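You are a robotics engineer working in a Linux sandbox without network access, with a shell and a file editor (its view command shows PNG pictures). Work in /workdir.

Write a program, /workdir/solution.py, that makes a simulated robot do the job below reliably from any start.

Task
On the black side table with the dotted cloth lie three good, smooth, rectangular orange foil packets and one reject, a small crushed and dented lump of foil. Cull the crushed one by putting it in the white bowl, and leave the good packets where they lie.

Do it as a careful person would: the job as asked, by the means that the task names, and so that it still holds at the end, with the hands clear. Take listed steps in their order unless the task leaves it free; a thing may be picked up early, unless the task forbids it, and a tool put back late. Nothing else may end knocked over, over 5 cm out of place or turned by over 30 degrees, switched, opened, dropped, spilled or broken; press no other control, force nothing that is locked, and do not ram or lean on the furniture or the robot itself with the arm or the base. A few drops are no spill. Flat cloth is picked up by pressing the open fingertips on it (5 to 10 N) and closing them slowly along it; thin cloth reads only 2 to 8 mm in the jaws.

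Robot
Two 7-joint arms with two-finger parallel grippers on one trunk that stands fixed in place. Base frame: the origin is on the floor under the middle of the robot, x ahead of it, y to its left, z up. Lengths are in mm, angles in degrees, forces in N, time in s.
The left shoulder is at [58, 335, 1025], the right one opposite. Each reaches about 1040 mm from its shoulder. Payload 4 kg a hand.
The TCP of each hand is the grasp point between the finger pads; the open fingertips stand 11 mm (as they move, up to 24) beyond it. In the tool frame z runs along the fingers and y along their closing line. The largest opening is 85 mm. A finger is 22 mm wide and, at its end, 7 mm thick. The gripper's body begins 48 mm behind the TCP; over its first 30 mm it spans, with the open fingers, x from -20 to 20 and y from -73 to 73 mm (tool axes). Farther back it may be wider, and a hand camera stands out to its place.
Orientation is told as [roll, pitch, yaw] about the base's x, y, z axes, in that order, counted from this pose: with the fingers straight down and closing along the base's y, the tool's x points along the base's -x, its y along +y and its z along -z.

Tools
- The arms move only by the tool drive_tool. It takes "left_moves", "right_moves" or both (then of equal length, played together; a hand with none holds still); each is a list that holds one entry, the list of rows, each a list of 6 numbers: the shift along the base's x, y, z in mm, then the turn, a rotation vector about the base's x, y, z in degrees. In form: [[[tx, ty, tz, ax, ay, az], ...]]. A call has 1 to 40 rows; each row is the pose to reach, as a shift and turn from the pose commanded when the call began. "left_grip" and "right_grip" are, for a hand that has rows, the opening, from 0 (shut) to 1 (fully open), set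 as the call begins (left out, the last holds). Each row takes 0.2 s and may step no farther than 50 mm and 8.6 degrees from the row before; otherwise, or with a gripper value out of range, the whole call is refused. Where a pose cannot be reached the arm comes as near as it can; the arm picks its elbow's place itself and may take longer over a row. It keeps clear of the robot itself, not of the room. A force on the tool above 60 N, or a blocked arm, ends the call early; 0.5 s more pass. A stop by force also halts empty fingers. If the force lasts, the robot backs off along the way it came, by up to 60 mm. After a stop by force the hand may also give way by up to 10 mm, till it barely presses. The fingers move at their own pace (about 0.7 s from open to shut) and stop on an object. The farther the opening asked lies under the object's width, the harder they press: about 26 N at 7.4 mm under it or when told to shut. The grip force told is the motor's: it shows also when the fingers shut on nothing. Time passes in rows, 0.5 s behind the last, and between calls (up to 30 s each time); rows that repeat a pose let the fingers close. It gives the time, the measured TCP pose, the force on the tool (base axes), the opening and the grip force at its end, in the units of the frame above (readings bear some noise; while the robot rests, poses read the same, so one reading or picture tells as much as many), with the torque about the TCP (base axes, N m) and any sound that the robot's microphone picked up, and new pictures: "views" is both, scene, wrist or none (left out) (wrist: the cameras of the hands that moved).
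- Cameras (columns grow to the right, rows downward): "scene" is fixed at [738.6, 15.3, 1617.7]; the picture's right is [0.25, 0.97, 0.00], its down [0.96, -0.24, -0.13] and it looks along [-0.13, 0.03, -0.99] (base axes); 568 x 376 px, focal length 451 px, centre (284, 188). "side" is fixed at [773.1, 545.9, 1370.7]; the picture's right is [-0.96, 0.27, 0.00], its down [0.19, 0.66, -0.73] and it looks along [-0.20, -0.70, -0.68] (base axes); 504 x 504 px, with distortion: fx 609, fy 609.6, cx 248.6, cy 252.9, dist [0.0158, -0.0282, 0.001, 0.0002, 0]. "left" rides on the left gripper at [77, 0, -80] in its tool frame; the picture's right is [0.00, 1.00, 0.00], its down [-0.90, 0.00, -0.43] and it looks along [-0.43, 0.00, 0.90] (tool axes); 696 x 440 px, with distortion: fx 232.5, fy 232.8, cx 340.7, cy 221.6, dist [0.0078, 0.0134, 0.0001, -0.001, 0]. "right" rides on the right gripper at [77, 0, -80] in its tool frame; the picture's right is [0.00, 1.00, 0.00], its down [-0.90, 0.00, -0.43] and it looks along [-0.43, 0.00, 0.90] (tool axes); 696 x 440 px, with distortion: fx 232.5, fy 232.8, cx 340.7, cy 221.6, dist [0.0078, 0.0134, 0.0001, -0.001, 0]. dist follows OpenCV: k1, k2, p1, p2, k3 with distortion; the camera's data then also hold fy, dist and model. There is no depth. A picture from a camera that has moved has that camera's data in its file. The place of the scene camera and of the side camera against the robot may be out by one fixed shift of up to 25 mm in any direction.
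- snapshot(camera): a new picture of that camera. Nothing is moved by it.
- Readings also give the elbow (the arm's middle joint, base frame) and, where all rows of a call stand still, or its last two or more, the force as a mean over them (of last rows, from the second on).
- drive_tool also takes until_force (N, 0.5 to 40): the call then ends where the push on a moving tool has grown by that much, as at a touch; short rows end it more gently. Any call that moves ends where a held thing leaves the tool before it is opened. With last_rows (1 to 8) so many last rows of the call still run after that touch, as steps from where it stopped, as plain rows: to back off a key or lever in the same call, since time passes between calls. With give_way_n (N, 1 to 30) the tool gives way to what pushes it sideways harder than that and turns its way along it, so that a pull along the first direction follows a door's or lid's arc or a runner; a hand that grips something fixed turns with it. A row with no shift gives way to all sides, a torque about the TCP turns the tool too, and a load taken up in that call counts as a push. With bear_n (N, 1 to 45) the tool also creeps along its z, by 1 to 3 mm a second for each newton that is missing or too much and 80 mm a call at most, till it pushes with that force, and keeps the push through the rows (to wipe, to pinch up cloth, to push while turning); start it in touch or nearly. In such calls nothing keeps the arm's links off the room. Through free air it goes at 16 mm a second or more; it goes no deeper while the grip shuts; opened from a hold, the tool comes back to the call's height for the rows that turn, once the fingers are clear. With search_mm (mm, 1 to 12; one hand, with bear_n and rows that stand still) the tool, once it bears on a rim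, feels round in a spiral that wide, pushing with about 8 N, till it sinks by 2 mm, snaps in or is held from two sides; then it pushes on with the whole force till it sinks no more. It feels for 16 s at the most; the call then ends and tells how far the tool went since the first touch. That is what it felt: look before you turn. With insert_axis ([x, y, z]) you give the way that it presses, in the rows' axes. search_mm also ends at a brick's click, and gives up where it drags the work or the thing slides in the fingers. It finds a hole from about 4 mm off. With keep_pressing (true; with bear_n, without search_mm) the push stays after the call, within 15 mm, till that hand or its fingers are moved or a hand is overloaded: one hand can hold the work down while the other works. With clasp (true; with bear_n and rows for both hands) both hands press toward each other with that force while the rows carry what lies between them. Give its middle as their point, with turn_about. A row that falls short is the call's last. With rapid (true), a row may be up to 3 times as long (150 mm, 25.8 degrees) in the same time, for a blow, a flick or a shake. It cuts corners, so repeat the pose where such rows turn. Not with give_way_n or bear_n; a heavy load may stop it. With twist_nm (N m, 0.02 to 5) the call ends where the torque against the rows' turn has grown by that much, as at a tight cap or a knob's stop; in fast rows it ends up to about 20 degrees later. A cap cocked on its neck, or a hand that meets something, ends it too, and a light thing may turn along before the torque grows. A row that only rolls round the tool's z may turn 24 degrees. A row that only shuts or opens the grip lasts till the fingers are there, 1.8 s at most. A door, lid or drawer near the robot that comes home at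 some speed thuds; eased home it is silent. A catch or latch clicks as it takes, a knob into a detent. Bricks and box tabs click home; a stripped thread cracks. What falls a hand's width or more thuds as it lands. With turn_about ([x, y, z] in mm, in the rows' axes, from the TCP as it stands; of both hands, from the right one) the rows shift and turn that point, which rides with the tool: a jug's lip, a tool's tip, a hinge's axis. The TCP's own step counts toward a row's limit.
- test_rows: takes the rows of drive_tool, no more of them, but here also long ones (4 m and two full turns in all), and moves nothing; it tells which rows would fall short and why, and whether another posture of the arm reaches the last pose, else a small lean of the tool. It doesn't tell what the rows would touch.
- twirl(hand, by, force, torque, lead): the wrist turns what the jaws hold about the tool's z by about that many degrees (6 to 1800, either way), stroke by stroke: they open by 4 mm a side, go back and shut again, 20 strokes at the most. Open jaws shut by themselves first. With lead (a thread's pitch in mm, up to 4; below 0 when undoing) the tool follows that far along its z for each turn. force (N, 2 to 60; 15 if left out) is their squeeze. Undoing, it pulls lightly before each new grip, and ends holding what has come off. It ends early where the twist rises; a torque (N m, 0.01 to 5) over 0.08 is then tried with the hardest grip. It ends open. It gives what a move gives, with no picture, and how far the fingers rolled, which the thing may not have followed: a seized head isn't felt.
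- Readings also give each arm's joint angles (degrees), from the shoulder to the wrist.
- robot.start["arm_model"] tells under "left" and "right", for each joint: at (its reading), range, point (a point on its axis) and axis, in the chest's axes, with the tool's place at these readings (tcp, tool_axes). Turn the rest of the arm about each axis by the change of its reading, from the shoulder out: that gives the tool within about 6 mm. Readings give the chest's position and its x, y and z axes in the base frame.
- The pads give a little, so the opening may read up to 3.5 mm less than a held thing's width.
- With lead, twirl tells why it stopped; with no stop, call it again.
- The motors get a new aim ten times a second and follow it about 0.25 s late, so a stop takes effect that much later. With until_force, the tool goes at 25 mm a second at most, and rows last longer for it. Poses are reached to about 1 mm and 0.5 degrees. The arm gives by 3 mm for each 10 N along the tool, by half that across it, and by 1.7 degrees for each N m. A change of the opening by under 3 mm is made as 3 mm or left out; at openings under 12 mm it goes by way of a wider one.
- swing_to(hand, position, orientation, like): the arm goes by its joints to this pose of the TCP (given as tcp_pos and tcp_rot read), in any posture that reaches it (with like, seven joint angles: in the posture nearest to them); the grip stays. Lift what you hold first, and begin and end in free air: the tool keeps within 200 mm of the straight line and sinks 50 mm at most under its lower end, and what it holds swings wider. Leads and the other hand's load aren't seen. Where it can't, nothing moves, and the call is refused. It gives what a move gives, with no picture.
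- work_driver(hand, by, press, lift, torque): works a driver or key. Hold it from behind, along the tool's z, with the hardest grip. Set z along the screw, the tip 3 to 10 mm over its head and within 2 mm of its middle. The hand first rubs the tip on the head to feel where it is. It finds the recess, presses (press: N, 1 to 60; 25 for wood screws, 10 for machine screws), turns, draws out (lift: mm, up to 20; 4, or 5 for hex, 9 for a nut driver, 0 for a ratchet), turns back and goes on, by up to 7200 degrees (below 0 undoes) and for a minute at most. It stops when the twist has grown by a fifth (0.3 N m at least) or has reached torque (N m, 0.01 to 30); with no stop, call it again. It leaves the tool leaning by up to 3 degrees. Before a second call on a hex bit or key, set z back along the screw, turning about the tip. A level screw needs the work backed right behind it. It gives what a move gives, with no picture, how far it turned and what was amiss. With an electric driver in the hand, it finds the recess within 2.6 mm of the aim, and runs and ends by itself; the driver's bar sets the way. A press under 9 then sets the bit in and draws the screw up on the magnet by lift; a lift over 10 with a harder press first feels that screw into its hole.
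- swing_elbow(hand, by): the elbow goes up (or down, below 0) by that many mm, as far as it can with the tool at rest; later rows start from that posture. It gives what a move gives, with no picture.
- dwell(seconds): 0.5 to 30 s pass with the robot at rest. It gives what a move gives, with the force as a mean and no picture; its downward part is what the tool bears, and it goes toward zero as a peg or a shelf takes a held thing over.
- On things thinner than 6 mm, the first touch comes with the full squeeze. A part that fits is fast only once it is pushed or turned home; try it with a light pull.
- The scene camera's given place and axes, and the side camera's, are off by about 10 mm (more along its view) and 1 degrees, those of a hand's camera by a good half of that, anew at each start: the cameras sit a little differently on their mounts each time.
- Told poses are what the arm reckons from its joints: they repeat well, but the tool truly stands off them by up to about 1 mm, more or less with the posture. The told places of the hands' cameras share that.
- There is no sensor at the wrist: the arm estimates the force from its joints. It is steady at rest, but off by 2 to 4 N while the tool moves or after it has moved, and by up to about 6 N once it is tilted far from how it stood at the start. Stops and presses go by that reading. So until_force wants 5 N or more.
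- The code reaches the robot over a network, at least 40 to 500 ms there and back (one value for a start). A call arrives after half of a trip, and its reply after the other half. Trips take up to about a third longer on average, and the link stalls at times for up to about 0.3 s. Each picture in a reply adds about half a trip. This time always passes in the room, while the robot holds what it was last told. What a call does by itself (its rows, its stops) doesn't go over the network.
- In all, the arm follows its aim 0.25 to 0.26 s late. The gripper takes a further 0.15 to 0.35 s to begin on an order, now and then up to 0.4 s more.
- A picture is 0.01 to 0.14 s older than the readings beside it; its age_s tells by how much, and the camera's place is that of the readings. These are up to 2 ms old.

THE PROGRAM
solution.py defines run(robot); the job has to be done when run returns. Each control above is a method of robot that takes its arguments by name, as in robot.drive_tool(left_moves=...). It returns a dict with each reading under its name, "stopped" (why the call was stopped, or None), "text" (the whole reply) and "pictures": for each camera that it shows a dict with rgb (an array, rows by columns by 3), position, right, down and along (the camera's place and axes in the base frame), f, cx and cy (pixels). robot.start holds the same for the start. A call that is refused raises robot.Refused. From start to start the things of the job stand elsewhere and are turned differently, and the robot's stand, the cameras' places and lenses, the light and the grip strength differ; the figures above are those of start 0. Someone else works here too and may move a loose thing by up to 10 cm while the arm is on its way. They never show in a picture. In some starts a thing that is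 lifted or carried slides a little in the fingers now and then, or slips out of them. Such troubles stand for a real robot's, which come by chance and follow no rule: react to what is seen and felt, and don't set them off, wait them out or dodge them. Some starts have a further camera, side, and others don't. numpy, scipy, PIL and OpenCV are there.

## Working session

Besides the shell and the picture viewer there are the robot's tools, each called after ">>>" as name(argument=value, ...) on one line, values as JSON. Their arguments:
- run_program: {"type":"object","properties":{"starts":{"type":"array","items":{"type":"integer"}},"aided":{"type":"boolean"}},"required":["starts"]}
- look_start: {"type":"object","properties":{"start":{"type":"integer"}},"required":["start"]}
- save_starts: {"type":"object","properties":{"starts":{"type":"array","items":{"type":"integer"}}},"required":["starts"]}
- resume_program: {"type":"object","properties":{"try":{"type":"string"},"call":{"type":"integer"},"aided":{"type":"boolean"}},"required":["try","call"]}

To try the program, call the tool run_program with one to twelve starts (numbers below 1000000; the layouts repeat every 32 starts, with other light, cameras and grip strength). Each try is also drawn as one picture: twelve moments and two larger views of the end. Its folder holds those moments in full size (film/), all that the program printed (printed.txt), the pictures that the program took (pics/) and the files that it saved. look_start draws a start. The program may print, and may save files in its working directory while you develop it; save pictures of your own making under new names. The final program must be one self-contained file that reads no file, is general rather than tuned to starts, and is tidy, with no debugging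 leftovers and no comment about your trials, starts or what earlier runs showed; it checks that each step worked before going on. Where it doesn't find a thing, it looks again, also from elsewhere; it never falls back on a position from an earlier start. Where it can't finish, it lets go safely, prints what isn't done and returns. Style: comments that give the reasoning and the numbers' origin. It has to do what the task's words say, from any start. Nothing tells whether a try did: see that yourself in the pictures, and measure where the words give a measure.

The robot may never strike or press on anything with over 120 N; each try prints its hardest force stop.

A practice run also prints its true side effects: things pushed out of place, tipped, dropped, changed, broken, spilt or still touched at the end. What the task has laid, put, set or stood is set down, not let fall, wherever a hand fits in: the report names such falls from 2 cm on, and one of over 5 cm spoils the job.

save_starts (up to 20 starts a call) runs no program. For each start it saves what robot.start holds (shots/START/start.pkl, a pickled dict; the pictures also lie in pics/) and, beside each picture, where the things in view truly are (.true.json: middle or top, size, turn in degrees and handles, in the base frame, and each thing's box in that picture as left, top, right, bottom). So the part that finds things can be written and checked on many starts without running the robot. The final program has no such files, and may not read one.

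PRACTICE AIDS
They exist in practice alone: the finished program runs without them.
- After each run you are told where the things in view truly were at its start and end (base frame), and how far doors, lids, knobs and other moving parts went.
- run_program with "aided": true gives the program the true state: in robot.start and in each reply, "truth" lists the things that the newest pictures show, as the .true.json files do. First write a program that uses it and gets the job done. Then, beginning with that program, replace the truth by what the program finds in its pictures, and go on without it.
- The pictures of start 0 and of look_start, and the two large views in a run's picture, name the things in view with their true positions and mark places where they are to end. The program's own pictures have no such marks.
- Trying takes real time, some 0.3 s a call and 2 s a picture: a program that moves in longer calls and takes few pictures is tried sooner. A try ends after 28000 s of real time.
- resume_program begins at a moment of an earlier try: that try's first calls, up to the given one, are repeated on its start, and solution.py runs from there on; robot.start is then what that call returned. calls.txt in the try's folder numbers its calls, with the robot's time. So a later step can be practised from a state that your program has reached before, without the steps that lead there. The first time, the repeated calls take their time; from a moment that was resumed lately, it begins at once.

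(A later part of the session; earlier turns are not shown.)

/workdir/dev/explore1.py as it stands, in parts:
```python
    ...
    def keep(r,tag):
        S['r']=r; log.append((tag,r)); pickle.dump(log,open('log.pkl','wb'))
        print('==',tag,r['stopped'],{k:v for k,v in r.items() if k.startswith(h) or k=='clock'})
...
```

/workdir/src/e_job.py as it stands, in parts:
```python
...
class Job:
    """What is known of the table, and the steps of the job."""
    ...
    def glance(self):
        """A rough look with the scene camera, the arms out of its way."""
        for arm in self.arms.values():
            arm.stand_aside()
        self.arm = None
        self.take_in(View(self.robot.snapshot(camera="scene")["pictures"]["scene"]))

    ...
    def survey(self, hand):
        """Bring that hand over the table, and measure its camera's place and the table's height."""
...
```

View /workdir/dev/a.png

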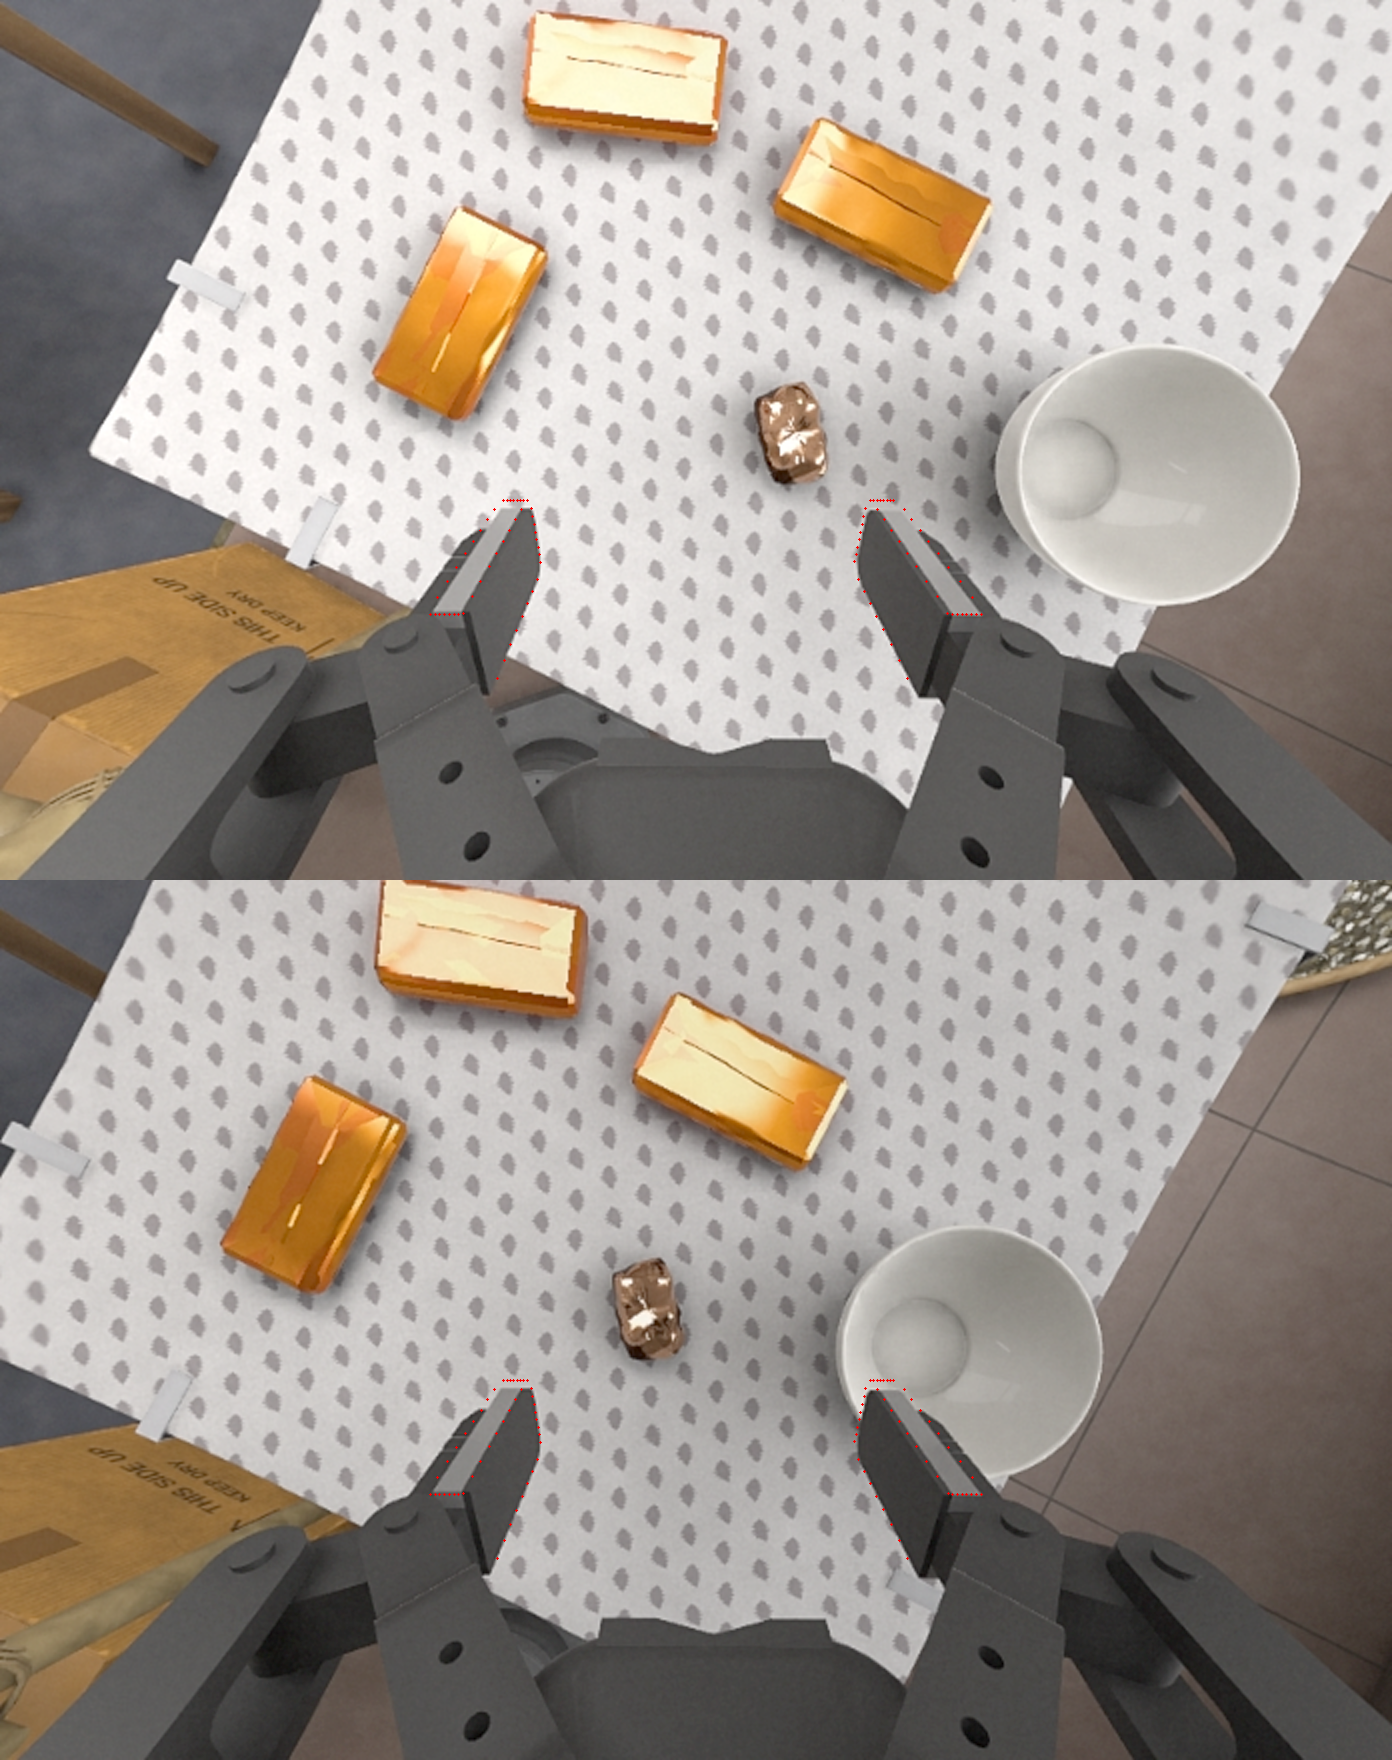

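```bash
cd /workdir && cp solution.py /tmp/keep.py && cat src/a_head.py src/b_view.py src/c_arm.py src/d_plan.py src/e_job.py > solution.py && cat >> solution.py <<'E'


def run(robot):
    import pickle
    job = Job(robot); job.glance()
    for hand in ("right", "left"):
        arm = job.arms[hand]; cal = arm.calibrate; keep = []
        arm.calibrate = lambda pictures: (keep.extend(pictures), cal(pictures))
        job.survey(hand); p = keep[0]
        print(arm.camera_shift, np.round((p["position"] - p["tcp"]) @ p["tool"], 1), p["opening"], p["f"], p["cx"], p["cy"], np.round(p["along"] @ p["tool"], 3))
        pickle.dump(keep, open(hand + ".pkl", "wb"))
E
```

```text
(no output)
```

>>> run_program(starts=[979], aided=true)

```text
start 979: the program ran to its end; ended at 50 s after 16 calls; force stops 0; side effects: none; picture: runs/039_start979/film.png
truly, at the start (base frame, mm): crumpled foil wad middle [841.0, 34.0, 717.0], turned 39.0 degrees; rag bowl middle [906.0, -148.0, 736.0], turned -14.0 degrees; gold foil packet middle [813.0, 280.0, 713.0], turned 0.0 degrees
truly, at the end (base frame, mm): crumpled foil wad middle [841.0, 34.0, 717.0], turned 39.0 degrees; rag bowl middle [906.0, -148.0, 736.0], turned -14.0 degrees; gold foil packet middle [1013.0, 50.0, 713.0], turned -90.0 degrees; gold foil packet middle [813.0, 280.0, 713.0], turned 0.0 degrees; gold foil packet middle [1013.0, 250.0, 713.0], turned -70.0 degrees
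right 686.0 [ 17.05 -10.8   16.8 ] [ 80.4  -0.1 -78.5] 85.3 232.5 340.7 221.6 [-0.432  0.     0.902]
left 703.0 [  4.35  -3.1  -10.1 ] [ 76.6  -0.4 -79.5] 85.3 232.5 340.7 221.6 [-0.43   0.002  0.903]
```

```bash
cd /workdir && cat build.sh && wc -l src/*.py && cat src/a_head.py src/b_view.py
```

```text
#!/bin/bash
cd /workdir; cat src/a_head.py src/b_view.py src/c_arm.py src/d_plan.py src/e_job.py > /tmp/all.py
if [ "$1" = final ]; then grep -v '#DEV' /tmp/all.py > solution.py; else cp /tmp/all.py solution.py; fi
python -m py_compile solution.py && wc -l solution.py
  152 src/a_head.py
  155 src/b_view.py
  198 src/c_arm.py
   95 src/d_plan.py
  274 src/e_job.py
   26 src/z_collect.py
   34 src/z_exp.py
  934 total
"""Cull the crushed foil lump: put it into the white bowl and leave the good packets alone.

The scene camera gives a rough first look. A hand camera then measures the table, the lump, the
packets and the bowl, and looks again before each approach, since things may be moved or dropped.
Lengths are in mm, angles in degrees, forces in N, and places in the robot's base frame.
"""
from collections import namedtuple
from itertools import product

import cv2
import numpy as np
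from scipy import ndimage
from scipy.spatial.transform import Rotation

# The sizes of the things of the job. Their places are always taken from pictures.
LUMP_SIZE = (79.0, 52.0, 30.0)
PACKET_HEIGHT = 23.0
BOWL_HEIGHT = 68.0
RIM_RADIUS = 73.5
# (radius, height) of the bowl as seen from above: floor, inner wall, rim, and the drop outside.
BOWL_PROFILE = np.array([(0, 8), (33, 8), (42, 16), (52, 25), (58, 33), (62, 41), (66.5, 51),
                         (70, 61), (72, 68), (76, 68), (76.1, 0)])
# A side table's usual height. It serves for the first rough look only; the true one is measured.
USUAL_TABLE_HEIGHT = 700.0

# The robot, from its description and its arm model.
SHOULDER = {"left": np.array([58.0, 335.0, 1025.0]), "right": np.array([58.0, -335.0, 1025.0])}
HAND_LENGTH = 309.5  # from the wrist's centre to the TCP
WRIST_REACH = 728.0  # upper arm and forearm make 735; the rest keeps the elbow a little bent
FULL_OPENING = 85.0
CONTACT = 0.3  # a grip force that shows a touch; in free air it reads up to 0.2
TOUCH = 10.0  # ends a descent; safely over the 4 N by which the moving arm misjudges a force
STRAIGHT_DOWN = np.diag([-1.0, 1.0, -1.0])  # the tool's axes at roll = pitch = yaw = 0
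UP = np.array([0.0, 0.0, 1.0])

# Pictures are redrawn as maps from above, over all that the arms reach in front of the robot.
CELL = 1.5
CORNER = np.array([400.0, -600.0])
GRID = CORNER + CELL * np.stack(np.mgrid[:570, :840], axis=-1)

Pose = namedtuple("Pose", "position heading lean")
Plan = namedtuple("Plan", "cost pose opening")
Lump = namedtuple("Lump", "centre heading whole")  # whole: none of its outline was hidden


class Setback(Exception):
    """A step did not work out; the job goes on from a new look."""


def direction(heading):
    return np.array([np.cos(np.radians(heading)), np.sin(np.radians(heading)), 0.0])


def bearing(hand, point):
    """The heading from the hand's shoulder to a point."""
    dx, dy = point[:2] - SHOULDER[hand][:2]
    return np.degrees(np.arctan2(dy, dx))


def line_angle(angle):
    """An angle between two lines that have no front or back: -90 to 90."""
    return (angle + 90) % 180 - 90


def tool_axes(heading, lean):
    """Fingers leaning from straight down toward the heading, jaws level, camera on top."""
    turn = Rotation.from_euler("ZY", [heading, -lean], degrees=True).as_matrix()
    return turn @ np.diag([1.0, -1.0, -1.0])


def tip_length(opening):
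    """How far the fingertips stand beyond the TCP: they swing forward on 57.5 mm links."""
    return np.sqrt(57.5 ** 2 - (opening / 2 - 5.7) ** 2) - 33


def hand_parts(opening):
    """The hand as convex parts in the tool frame, each given by the outlines of its two ends."""
    def oblong(half_x, y0, y1, z):
        return [(half_x, y0, z), (half_x, y1, z), (-half_x, y1, z), (-half_x, y0, z)]

    def ring(radius, z):
        return [radius * direction(angle) + z * UP for angle in range(0, 360, 30)]

    face, tip = opening / 2, tip_length(opening)
    finger = [(oblong(11, face, face + 7.5, tip), oblong(11, face, face + 7.5, tip - 38)),
              (oblong(13, face + 3, face + 7.5, tip - 4), oblong(13, face, face + 31, tip - 47)),
              (oblong(19.5, face + 1, face + 13, tip - 40), oblong(19.5, 7, 19, -78)),
              (oblong(12, face + 19, face + 31, tip - 47), oblong(12, 55, 73, -85))]
    parts = [np.array(part) * (1, side, 1) for part in finger for side in (1, -1)]
    return parts + [np.array(part) for part in [(ring(38, -63), ring(38, -130)),
                                                (ring(47, -130), ring(47, -HAND_LENGTH))]]


def pad_edges(opening):
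    """Points on the twelve pad edges that the hand camera sees, and the way across each edge."""
    face, back, tip = opening / 2, opening / 2 + 7.5, tip_length(opening)
    root, rubber = tip - 37.5, face + 1
    edges = [((11, face, tip), (11, back, tip), (0, 0, 1)),
             ((11, face, root), (11, back, root), (0, 0, 1)),
             ((11, face, tip), (-11, face, tip), (0, -0.7, 0.7)),
             ((-11, face, tip), (-11, face, root), (0, 1, 0)),
             ((11, rubber, tip), (11, rubber, root), (0, 1, 0)),
             ((11, back, tip), (11, back, root), (0, 1, 0))]
    starts, ends, across = np.concatenate([edges, np.multiply(edges, (1, -1, 1))]).swapaxes(0, 1)
    return np.linspace(starts, ends, 10)[1:-1], across


def lump_parts(centre, heading):
    """The lump as two convex halves: a rounded oblong that tapers toward its top and bottom."""
    angles = np.radians(np.arange(0, 360, 20) + 10)
    circle = np.stack([np.cos(angles), np.sin(angles)], axis=1)
    waist = np.sign(circle) * np.abs(circle) ** 0.65 * np.array(LUMP_SIZE[:2]) / 2
    waist = waist @ [direction(heading), direction(heading + 90)]
    return [centre + np.array([waist, 0.75 * waist + side * LUMP_SIZE[2] / 2 * UP])
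            for side in (1, -1)]


def skin(parts):
    """Points all over the sides of convex parts, close enough to feel a bowl's rim."""
    points = []
    for part in parts:
        outlines = np.linspace(part, np.roll(part, 1, axis=1), 24 // part.shape[1], endpoint=False)
        count = int(np.linalg.norm(part[1] - part[0], axis=1).max() / 5) + 2
        points.append(np.linspace(outlines[:, 0], outlines[:, 1], count).reshape(-1, 3))
    return np.concatenate(points)


def disc(diameter):
    """A round patch of map cells."""
    cells = 2 * round(diameter / CELL / 2) + 1
    return cv2.getStructuringElement(cv2.MORPH_ELLIPSE, (cells, cells))


def morph(mask, operation, diameter):
    return cv2.morphologyEx(mask.astype(np.uint8), operation, disc(diameter)) > 0


def blobs(mask, least_area):
    """The convex outlines, filled, of a map's patches of at least that area."""
    outlines, _ = cv2.findContours(mask.astype(np.uint8), cv2.RETR_EXTERNAL,
                                   cv2.CHAIN_APPROX_SIMPLE)
    return [cv2.fillConvexPoly(np.zeros(mask.shape, np.uint8), cv2.convexHull(outline), 1) > 0
            for outline in outlines if cv2.contourArea(outline) * CELL ** 2 >= least_area]


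def sides(patch):
    """Length, width and heading of a patch of the map, along its axes of inertia."""
    points = GRID[patch]
    across, along = np.linalg.eigh(np.cov(points.T))[1].T
    return np.ptp(points @ along), np.ptp(points @ across), np.degrees(np.arctan2(*along[::-1]))


class View:
    """One picture with its camera, and what can be found in it."""

    def __init__(self, picture, hidden_by=()):
        self.camera = picture
        self.rgb = picture["rgb"].astype(np.float32)
        self.grey = self.rgb.mean(axis=2)
        blind = np.zeros(self.grey.shape, np.uint8)
        for part in hidden_by:
            outline = np.round(self.project(part.reshape(-1, 3))).astype(np.int32)
            cv2.fillConvexPoly(blind, cv2.convexHull(outline), 1)
        self.clear = cv2.dilate(blind, np.ones((7, 7), np.uint8)) == 0

    def project(self, points):
        """Pixels (column, row) of points, by OpenCV's lens model."""
        cam = self.camera
        local = (points - cam["position"]) @ np.array([cam["right"], cam["down"], cam["along"]]).T
        # What lies beside or behind the camera is sent to a place well outside the picture.
        depth = np.maximum(local[..., 2], np.hypot(local[..., 0], local[..., 1]) / 2.5)
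        x, y = local[..., 0] / depth, local[..., 1] / depth
        k1, k2, p1, p2, k3 = cam.get("dist", np.zeros(5))
        r2 = x * x + y * y
        held = np.minimum(r2, 3.5)  # the lens polynomial holds only as far as the picture's corners
        gain = 1 + held * (k1 + held * (k2 + held * k3))
        column = cam["f"] * (x * gain + 2 * p1 * x * y + p2 * (r2 + 2 * x * x))
        row = cam.get("fy", cam["f"]) * (y * gain + p1 * (r2 + 2 * y * y) + 2 * p2 * x * y)
        return np.stack([column + cam["cx"], row + cam["cy"]], axis=-1).astype(np.float32)

    def maps(self, height, *images):
        """Where the level plane at that height is seen, and the images as maps of that plane."""
        pixels = self.project(np.dstack([GRID, np.full(GRID.shape[:2], height)]))
        seen = cv2.remap(self.clear.astype(np.float32), pixels, None, cv2.INTER_LINEAR) > 0.99
        # Beyond 55 degrees from straight down, whatever is not in the plane is smeared too far.
        eye = self.camera["position"]
        seen &= np.linalg.norm(GRID - eye[:2], axis=2) < 1.43 * (eye[2] - height)
        return [seen] + [cv2.remap(image, pixels, None, cv2.INTER_LINEAR,
                                   borderMode=cv2.BORDER_REPLICATE) for image in images]

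    def cloth(self, table):
        """The map of the dotted cloth: the outline of the largest crowd of dark dots."""
        seen, grey = self.maps(table, self.grey)
        ground = cv2.morphologyEx(grey, cv2.MORPH_CLOSE, disc(18))  # the dots are 10 by 15 mm
        dark = (grey < 0.84 * ground) & (ground > 0.45 * np.percentile(self.grey, 97)) & seen
        _, labels, stats, _ = cv2.connectedComponentsWithStats(dark.astype(np.uint8))
        area, span = stats[:, 4] * CELL ** 2, stats[:, 2:4].max(axis=1) * CELL
        dots = ((area > 35) & (area < 220) & (span < 24))[labels]
        # The dots stand 25 mm apart, so they merge into a sheet; stray specks elsewhere do not.
        sheet = morph(dots, cv2.MORPH_CLOSE, 36)
        sheet &= ndimage.binary_propagation(morph(sheet, cv2.MORPH_OPEN, 45),
                                            mask=morph(sheet, cv2.MORPH_DILATE, 15))
        return max(blobs(sheet, 100 * 100), key=np.sum, default=np.zeros_like(dots))

    def colours(self, table, cloth):
        """Brightness and warmth of each pixel, against the cloth's white as this camera sees it."""
        seen, rgb = self.maps(table, self.rgb)
        sample = rgb[seen & cloth]
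        sample = sample[np.ptp(sample, axis=1) < 0.3 * sample.max(axis=1)]
        if len(sample) < 200:
            raise Setback("the cloth is not in view")
        grey = sample.mean(axis=1)
        balanced = cv2.GaussianBlur(self.rgb, (0, 0), 0.8) / np.median(
            sample[grey >= np.median(grey)], axis=0)
        red, blue = balanced[..., 0], balanced[..., 2]
        return balanced.mean(axis=2), (red - blue) / (red + blue + 0.1)

    def foil(self, table, cloth):
        """The lump (or None), the map of the packets, and where that map is known.

        Cloth, dots and bowl have a warmth under 0.1. The lump is dark brown (warmth 0.15 to 0.5)
        with white glints; a packet is orange (over 0.6) or, in glare, pale and bright.
        """
        middle = table + LUMP_SIZE[2] / 2
        seen, brightness, warmth = self.maps(middle, *self.colours(table, cloth))
        warm = morph((warmth > 0.12) & seen, cv2.MORPH_OPEN, 3)
        brown = warm & (warmth < 0.55) & (brightness < 0.65)
        warm &= cloth
        candidates = []
        for patch in blobs(morph(warm, cv2.MORPH_CLOSE, 9), 600):
            if sides(patch)[0] > 105 or brown[patch].mean() < 0.3:
                # A lump that touches a packet is what is left when the orange is taken out.
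                for packet in blobs(morph(patch & warm & ~brown, cv2.MORPH_OPEN, 9), 1500):
                    patch &= ~morph(packet, cv2.MORPH_DILATE, 6)
                rest = morph(morph(patch & warm, cv2.MORPH_CLOSE, 9), cv2.MORPH_OPEN, 15)
                candidates += blobs(rest, 1200)
            else:
                candidates.append(patch)
        found = []
        for patch in candidates:
            length, width, heading = sides(patch)
            core = brightness[morph(patch, cv2.MORPH_ERODE, 12)]
            # Crinkles make light and shade; brown floor that shows at the cloth's edge is even.
            if (45 < length < 105 and width > 24 and brown[patch].mean() > 0.3
                    and core.std() > 0.15 * core.mean()):
                whole = seen[morph(patch, cv2.MORPH_DILATE, 12) & ~patch].mean() > 0.85
                lump = Lump(np.r_[GRID[patch].mean(axis=0), middle], heading, whole)
                found.append((whole + brown[patch].mean(), lump, patch))
        lump = None
        if found:
            _, lump, patch = max(found, key=lambda entry: entry[0])
            warm &= ~morph(patch, cv2.MORPH_DILATE, 6)
        packets = np.zeros_like(warm)
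        for patch in blobs(morph(warm, cv2.MORPH_CLOSE, 9), 100):
            if brown[patch].mean() < 0.6:
                packets |= patch
        return lump, packets, seen

    def bowl(self, table, cloth):
        """The bowl's centre, or None: the place whose rim-sized ring runs best along edges.

        White on white has little contrast, so an edge counts by its direction alone. A ring that
        lies on the rim all round scores near 1, one on dots or folds under 0.45.
        """
        seen, grey = self.maps(table + BOWL_HEIGHT, self.grey)
        smooth = np.log(cv2.GaussianBlur(grey, (0, 0), 1.0) + 10)
        slope = np.gradient(smooth, axis=0) + 1j * np.gradient(smooth, axis=1)
        edges = slope ** 2 / (np.abs(slope) ** 2 + 0.008 ** 2) * seen  # 0.008 a cell is grain
        x, y = np.mgrid[-54:55, -54:55] * CELL
        ring = np.exp(-0.5 * ((np.hypot(x, y) - RIM_RADIUS) / 1.5) ** 2)
        ring /= ring.sum()
        twice = 2 * np.arctan2(y, x)
        fit = (cv2.filter2D(edges.real.copy(), -1, ring * np.cos(twice))
               + cv2.filter2D(edges.imag.copy(), -1, ring * np.sin(twice)))
        fit /= np.maximum(cv2.filter2D(seen.astype(float), -1, ring), 0.55)  # for hidden stretches
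        fit *= ndimage.distance_transform_edt(~cloth) * CELL < 2 * RIM_RADIUS
        best = np.unravel_index(np.argmax(fit), fit.shape)
        self.fit = fit #DEV
        return GRID[best] if fit[best] > 0.55 else None

    def shows_foil(self, points, table, cloth):
        """Whether most of these points look like foil, rather than like cloth or china."""
        _, warmth = self.colours(table, cloth)
        print("f", round(np.mean(cv2.remap(warmth, self.project(points[None]), None, cv2.INTER_LINEAR) > 0.12), 2), end=' ') #DEV
        return np.mean(cv2.remap(warmth, self.project(points[None]), None,
                                 cv2.INTER_LINEAR) > 0.12) > 0.5


def table_height(first, second):
    """The height at which two views from different places give the same map of the dots."""
    def texture(grey):
        return np.clip(grey / (cv2.blur(grey, (15, 15)) + 1), 0.8, 1.1)

    def agreement(height, region=True):
        (seen, one), (also_seen, other) = (view.maps(height, view.grey) for view in (first, second))
        both = seen & also_seen & region
        return np.corrcoef(texture(one)[both], texture(other)[both])[0, 1]

    rough = max(USUAL_TABLE_HEIGHT + np.arange(-40, 41, 5), key=agreement)
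    if agreement(rough) < 0.25:
        raise Setback("the table's height is not to be made out")
    # The camera's tilt error makes the table seem to slope; straight below it that hardly tells.
    below = (first.camera["position"] + second.camera["position"])[:2] / 2
    near = np.linalg.norm(GRID - below, axis=2) < 110
    return max(rough + np.arange(-7, 8), key=lambda height: agreement(height, near))
```

```bash
cd /workdir && cat src/c_arm.py src/d_plan.py
```

```text
def overreach(hand, pose):
    """By how much a pose lies beyond the arm's reach; below 0 it is within it."""
    wrist = pose.position - HAND_LENGTH * tool_axes(pose.heading, pose.lean)[:, 2]
    return np.linalg.norm(wrist - SHOULDER[hand]) - WRIST_REACH


def within_reach(hand, pose):
    """A pose in free air, drawn back toward the shoulder as far as the reach demands."""
    back = max(overreach(hand, pose), 0.0) * direction(bearing(hand, pose.position))
    return pose._replace(position=pose.position - back)


def at_height(pose, z):
    return pose._replace(position=np.r_[pose.position[:2], z])


class Arm:
    """One arm with its jaws and its camera."""

    def __init__(self, robot, hand):
        self.robot, self.hand = robot, hand
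        self.camera_shift = np.zeros(3)  # the camera's true place less the told one, in tool axes
        self.load = []  # what the jaws hold, as convex parts in the tool frame
        self.note(robot.start)

    def note(self, reply):
        self.position = np.array(reply[f"{self.hand}_tcp_pos"])
        turn = Rotation.from_euler("xyz", reply[f"{self.hand}_tcp_rot"], degrees=True)
        self.axes = turn.as_matrix() @ STRAIGHT_DOWN
        self.opening = reply[f"{self.hand}_opening"]
        self.squeeze = reply[f"{self.hand}_finger_force"]
        self.force = reply[f"{self.hand}_ft_force"] #DEV
        return reply.get("stopped")

    @property
    def pose(self):
        heading = np.degrees(np.arctan2(self.axes[0, 1], -self.axes[1, 1]))
        lean = np.degrees(np.arctan2(self.axes[:, 2] @ direction(heading), -self.axes[2, 2]))
        return Pose(self.position, heading, lean)

    def drive(self, rows, opening=None, **options):
        """One call of drive_tool; tells why it was stopped, if it was."""
        options[f"{self.hand}_moves"] = [[[float(value) for value in row] for row in rows]]
        if opening is not None:
            options[f"{self.hand}_grip"] = float(min(opening / FULL_OPENING, 1.0))
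        return self.note(self.robot.drive_tool(**options))

    def set_jaws(self, opening):
        return self.drive(np.zeros((4, 6)), opening)

    def go(self, goal, step=30.0, **options):
        """Go straight to a pose, by `step` mm a row at most, and check that it is reached."""
        goal = within_reach(self.hand, goal)
        for _ in range(3):
            start = self.pose
            changes = [np.subtract(end, begin) for begin, end in zip(start, goal)]
            # 5 degrees each of heading and lean stay under the 8.6 that a row may turn.
            count = int(max(np.linalg.norm(changes[0]) / step, *np.abs(changes[1:]) / 5)) + 1
            path = [within_reach(self.hand, Pose(*[a + share * b for a, b in zip(start, changes)]))
                    for share in np.arange(1, count + 1) / count] + [goal, goal]
            for first in range(0, len(path), 20):
                rows = [np.r_[pose.position - self.position, self.turn_to(pose)]
                        for pose in path[first:first + 20]]
                stopped = self.drive(rows, **options)
                if stopped:
                    raise Setback(stopped)
            if (np.linalg.norm(goal.position - self.position) < 2
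                    and np.linalg.norm(self.turn_to(goal)) < 1):
                return
        raise Setback(f"the {self.hand} hand does not get to its pose")

    def turn_to(self, pose):
        turn = tool_axes(pose.heading, pose.lean) @ self.axes.T
        return Rotation.from_matrix(turn).as_rotvec(degrees=True)

    def shift(self, by):
        """Move the hand as it stands, whatever its posture."""
        count = int(np.linalg.norm(by) / 30) + 1
        self.drive([np.r_[by * (row + 1) / count, 0, 0, 0] for row in range(count)])

    def stand_aside(self):
        """Out to its own shoulder's side and back, clear of the other arm and of the table."""
        side = np.sign(SHOULDER[self.hand][1])
        x, y, z = self.position
        goal = np.array([min(x, 500), side * max(side * y, 380), max(z, 1000)])
        if np.linalg.norm(goal - self.position) > 20:
            self.shift(goal - self.position)

    def get_ready(self):
        """Swing to elbow up and camera on top, from where the wrist can turn far either way."""
        side = np.sign(SHOULDER[self.hand][1])
        ready = Pose(np.array([600.0, side * 250, 1000.0]), -side * 10, 25.0)
        turn = Rotation.from_matrix(tool_axes(ready.heading, ready.lean) @ STRAIGHT_DOWN)
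        self.set_jaws(FULL_OPENING)
        stopped = self.note(self.robot.swing_to(
            hand=self.hand, position=ready.position.tolist(),
            orientation=turn.as_euler("xyz", degrees=True).tolist(),
            like=[10, 30, 0, 80, 0, 50, 0]))
        if stopped:
            raise Setback(stopped)

    def picture(self):
        """A new picture of the hand camera, with the hand's state beside the camera's data."""
        picture = self.robot.snapshot(camera=self.hand)["pictures"][self.hand]
        return dict(picture, tcp=self.position, tool=self.axes, opening=self.opening)

    def view(self, picture):
        """The picture from the camera's true place, blind where fingers or a load are."""
        tcp, tool = picture["tcp"], picture["tool"]
        parts = hand_parts(picture["opening"])[:-1] + self.load
        return View(dict(picture, position=picture["position"] + tool @ self.camera_shift),
                    [tcp + part @ tool.T for part in parts])

    def calibrate(self, pictures):
        """Find the camera's true place: the shift that lays the pads' edges on the pictures'.

        The told place is off by about 6 mm, so three times that is searched.
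        """
        def contrast(picture, shifts):
            view = View(picture)
            image = cv2.GaussianBlur(np.log(view.grey + 10), (0, 0), 0.7)
            points, across = pad_edges(picture["opening"])
            samples = []
            for side in (0.6, -0.6):  # about a pixel to either side of each edge
                local = (points + side * across).reshape(-1, 3) - shifts[:, None]
                pixels = view.project(picture["tcp"] + local @ picture["tool"].T)
                samples.append(cv2.remap(image, pixels, None, cv2.INTER_LINEAR))
            steps = (samples[0] - samples[1]).reshape(len(shifts), *points.shape[:2]).mean(axis=1)
            return np.sqrt(np.abs(steps)).sum(axis=1)  # the root lets faint edges count, too

        best = np.zeros(3)
        for span, step in ((18, 1.2), (1.5, 0.25)):
            shifts = best + np.array(list(product(np.arange(-span, span + 0.1, step), repeat=3)))
            best = shifts[np.argmax(sum(contrast(picture, shifts) for picture in pictures))]
        self.camera_shift = best

    def shuffle(self, opening):
        """Nudge the lump to and fro with the open pads, which turns it square to them.

        Squeezing would not: rubber pads hold it askew, till it creeps round and drops out. A
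        stroke turns it by about 0.4 degrees for each mm that it is pushed.
        """
        sway = 7 * np.sin(np.linspace(0, 4 * np.pi, 21))
        self.drive([np.r_[by * self.axes[:, 1], 0, 0, 0] for by in np.r_[0, 0, 0, sway, 0]], opening)

    def pat(self, opening):
        """Close to an opening from 3.6 mm wider, as the jaws make no step under 3 mm.

        Gives the grip force as a mean of four readings: one alone is off by up to 0.4 N.
        """
        self.set_jaws(opening + 3.6)
        self.set_jaws(opening)
        readings = [self.squeeze]
        for _ in range(3):
            self.note(self.robot.dwell(seconds=0.5))
            readings.append(self.squeeze)
        self.log.append(f"{self.opening}/{np.mean(readings):.1f}") #DEV
        return np.mean(readings)

    def take_hold(self, opening, patience):
        """Pat at one opening till the pads hold firmly; give up after so many pats without touch.

        A pat on foil ends with anything from 0 to 1.5 N, so a good one is waited for.
        """
        touched = False
        for count in range(20):
            squeeze = self.pat(opening)
            if squeeze >= max(0.85 - 0.04 * count, CONTACT):
                return True
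            touched |= squeeze >= CONTACT
            if not touched and count + 1 == patience:
                break
        return False

    def close_lightly(self):
        """Feel for the lump a millimetre at a time, and hold it with about 1 N.

        Asked for over 1 mm under its width, the jaws would crush it further with 20 N. They close
        to whole millimetres, and asked for 0.2 less than one they end firmest on it.
        """
        self.log = [] #DEV
        _, width, height = LUMP_SIZE
        for opening in width + np.array([2, 1, 0]) - 0.2:
            for _ in range(5):
                if self.pat(opening) < CONTACT:
                    break
                self.shuffle(opening + 3.6)  # it is wider than it should be, so it lies askew
                self.log.append("sq") #DEV
            else:
                if self.take_hold(opening, patience=3):
                    return
        # It is expected just under its width; it is narrower if dented or standing on its side.
        for step, opening in enumerate(np.arange(width - 1, height - 5, -1) - 0.2):
            if self.take_hold(opening, patience=3 if step else 8):
                return
        raise Setback("the jaws do not find the lump")


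def relief(packets, bowl):
    """A map of the height of packets and bowl above the table."""
    heights = packets * PACKET_HEIGHT
    if bowl is not None:
        heights = np.maximum(heights, np.interp(np.linalg.norm(GRID - bowl, axis=2), *BOWL_PROFILE.T))
    return heights.astype(np.float32)


def cells(points):
    """The index of the map cells under points."""
    index = np.round((points[:, :2] - CORNER) / CELL).astype(int)
    return tuple(np.clip(index, 0, np.array(GRID.shape[:2]) - 1).T)


def grown(heights, margin):
    """A relief with a margin all round what stands on the table, and half of that on top."""
    heights = cv2.dilate(heights, disc(2 * margin))
    return heights + (heights > 0) * margin / 2


def headroom(points, table, heights):
    """How far points could sink before one of them meets the relief or the table."""
    return np.min(points[:, 2] - table - heights[cells(points)])


def grasp_pose(lump, table, heading, lean):
    """The pose with the pads' lowest corner 4 mm over the table and the lump's waist amid them.

    Pads that missed its middle would spin the lump away instead of turning it square.
    """
    axes = tool_axes(heading, lean)
    rise = LUMP_SIZE[2] / 2 - 4
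    sine, cosine = np.sin(np.radians(lean)), np.cos(np.radians(lean))
    # At the waist's height a 22 mm pad reaches from behind its lowest corner to ahead of it;
    # higher up it slants back, which is worth another 2 mm.
    behind, stretch = rise * sine / cosine, min(rise / sine, 22) / cosine
    corner = np.r_[lump.centre[:2], table + 4] + (behind - stretch / 2 + 2) * direction(heading)
    return Pose(corner - axes @ (-11, 0, tip_length(LUMP_SIZE[1])), heading, lean)


def plan_grasp(hand, lump, table, heights):
    """The best way for that hand to come down astride the lump, or None.

    The jaws stay level, or the light grip would squeeze the lump out from between slanting pads.
    Where reach or a neighbour demands it they may stand up to 35 degrees askew to the lump.
    """
    ahead = bearing(hand, lump.centre)
    heights = heights.copy()
    outline = cells(lump_parts(lump.centre, lump.heading)[0][0])
    cv2.fillConvexPoly(heights, np.array(outline[::-1], np.int32).T, LUMP_SIZE[2])
    reliefs = {margin: grown(heights, margin) for margin in (7.5, 4.5, 3)}
    skins = {opening: skin(hand_parts(opening)) for opening in (61, 65, 70, 75, 80, 85)}
    options = []
    for skew, half_turn, lean in product(range(-35, 36, 5), (-180, 0, 180), range(10, 56, 5)):
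        turn = line_angle(lump.heading - ahead) + half_turn + skew
        pose = grasp_pose(lump, table, ahead + turn, lean)
        if abs(turn) <= 100 and overreach(hand, pose) < 0:
            # Each term is 1 for a departure from the ideal that hardly matters.
            cost = abs(skew) / 4 + ((lean - 25) / 15) ** 2 + (turn / 70) ** 2
            options += [(cost + (15 / margin - 2) ** 2, pose, margin) for margin in reliefs]
    for cost, pose, margin in sorted(options, key=lambda option: option[0]):
        axes = tool_axes(pose.heading, pose.lean)
        for opening, points in skins.items():
            if headroom(pose.position + points @ axes.T, table, reliefs[margin]) > 0:
                return Plan(cost, pose, opening)
    return None


def plan_release(hand, spot, grasp, load, table, heights):
    """The way to bring the load lowest over a spot with the hand touching nothing, or None."""
    opening = LUMP_SIZE[1] + 6
    hand_points, load_points = skin(hand_parts(opening)), skin(load)
    wide, close = grown(heights, 6), grown(heights, 1.5)
    ahead, best = bearing(hand, spot), None
    for turn, lean, shift in product(range(-60, 61, 20), range(10, 61, 5), range(-20, 21, 5)):
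        axes = tool_axes(ahead + turn, lean)
        middle = np.r_[spot, table] + shift * direction(ahead + turn)
        position = middle - axes @ load_points.mean(axis=0)
        rise = 2 - min(headroom(position + hand_points @ axes.T, table, wide),
                       headroom(position + load_points @ axes.T, table, close))
        pose = Pose(position + rise * UP, ahead + turn, lean)
        # In mm of fall. A changed lean tilts the lump, and off the middle it would slide.
        cost = rise + abs(lean - grasp.lean) / 8 + abs(shift) / 8 + abs(turn) / 30
        if overreach(hand, pose) < 0 and (best is None or cost < best.cost):
            best = Plan(cost, pose, opening)
    return best


def held_lump(lump, pose):
    """The lump in the tool frame, once the jaws have centred it and turned it square."""
    axes = tool_axes(pose.heading, pose.lean)
    centre = lump.centre - axes[:, 1] * ((lump.centre - pose.position) @ axes[:, 1])
    return [(part - pose.position) @ axes for part in lump_parts(centre, pose.heading)]
```

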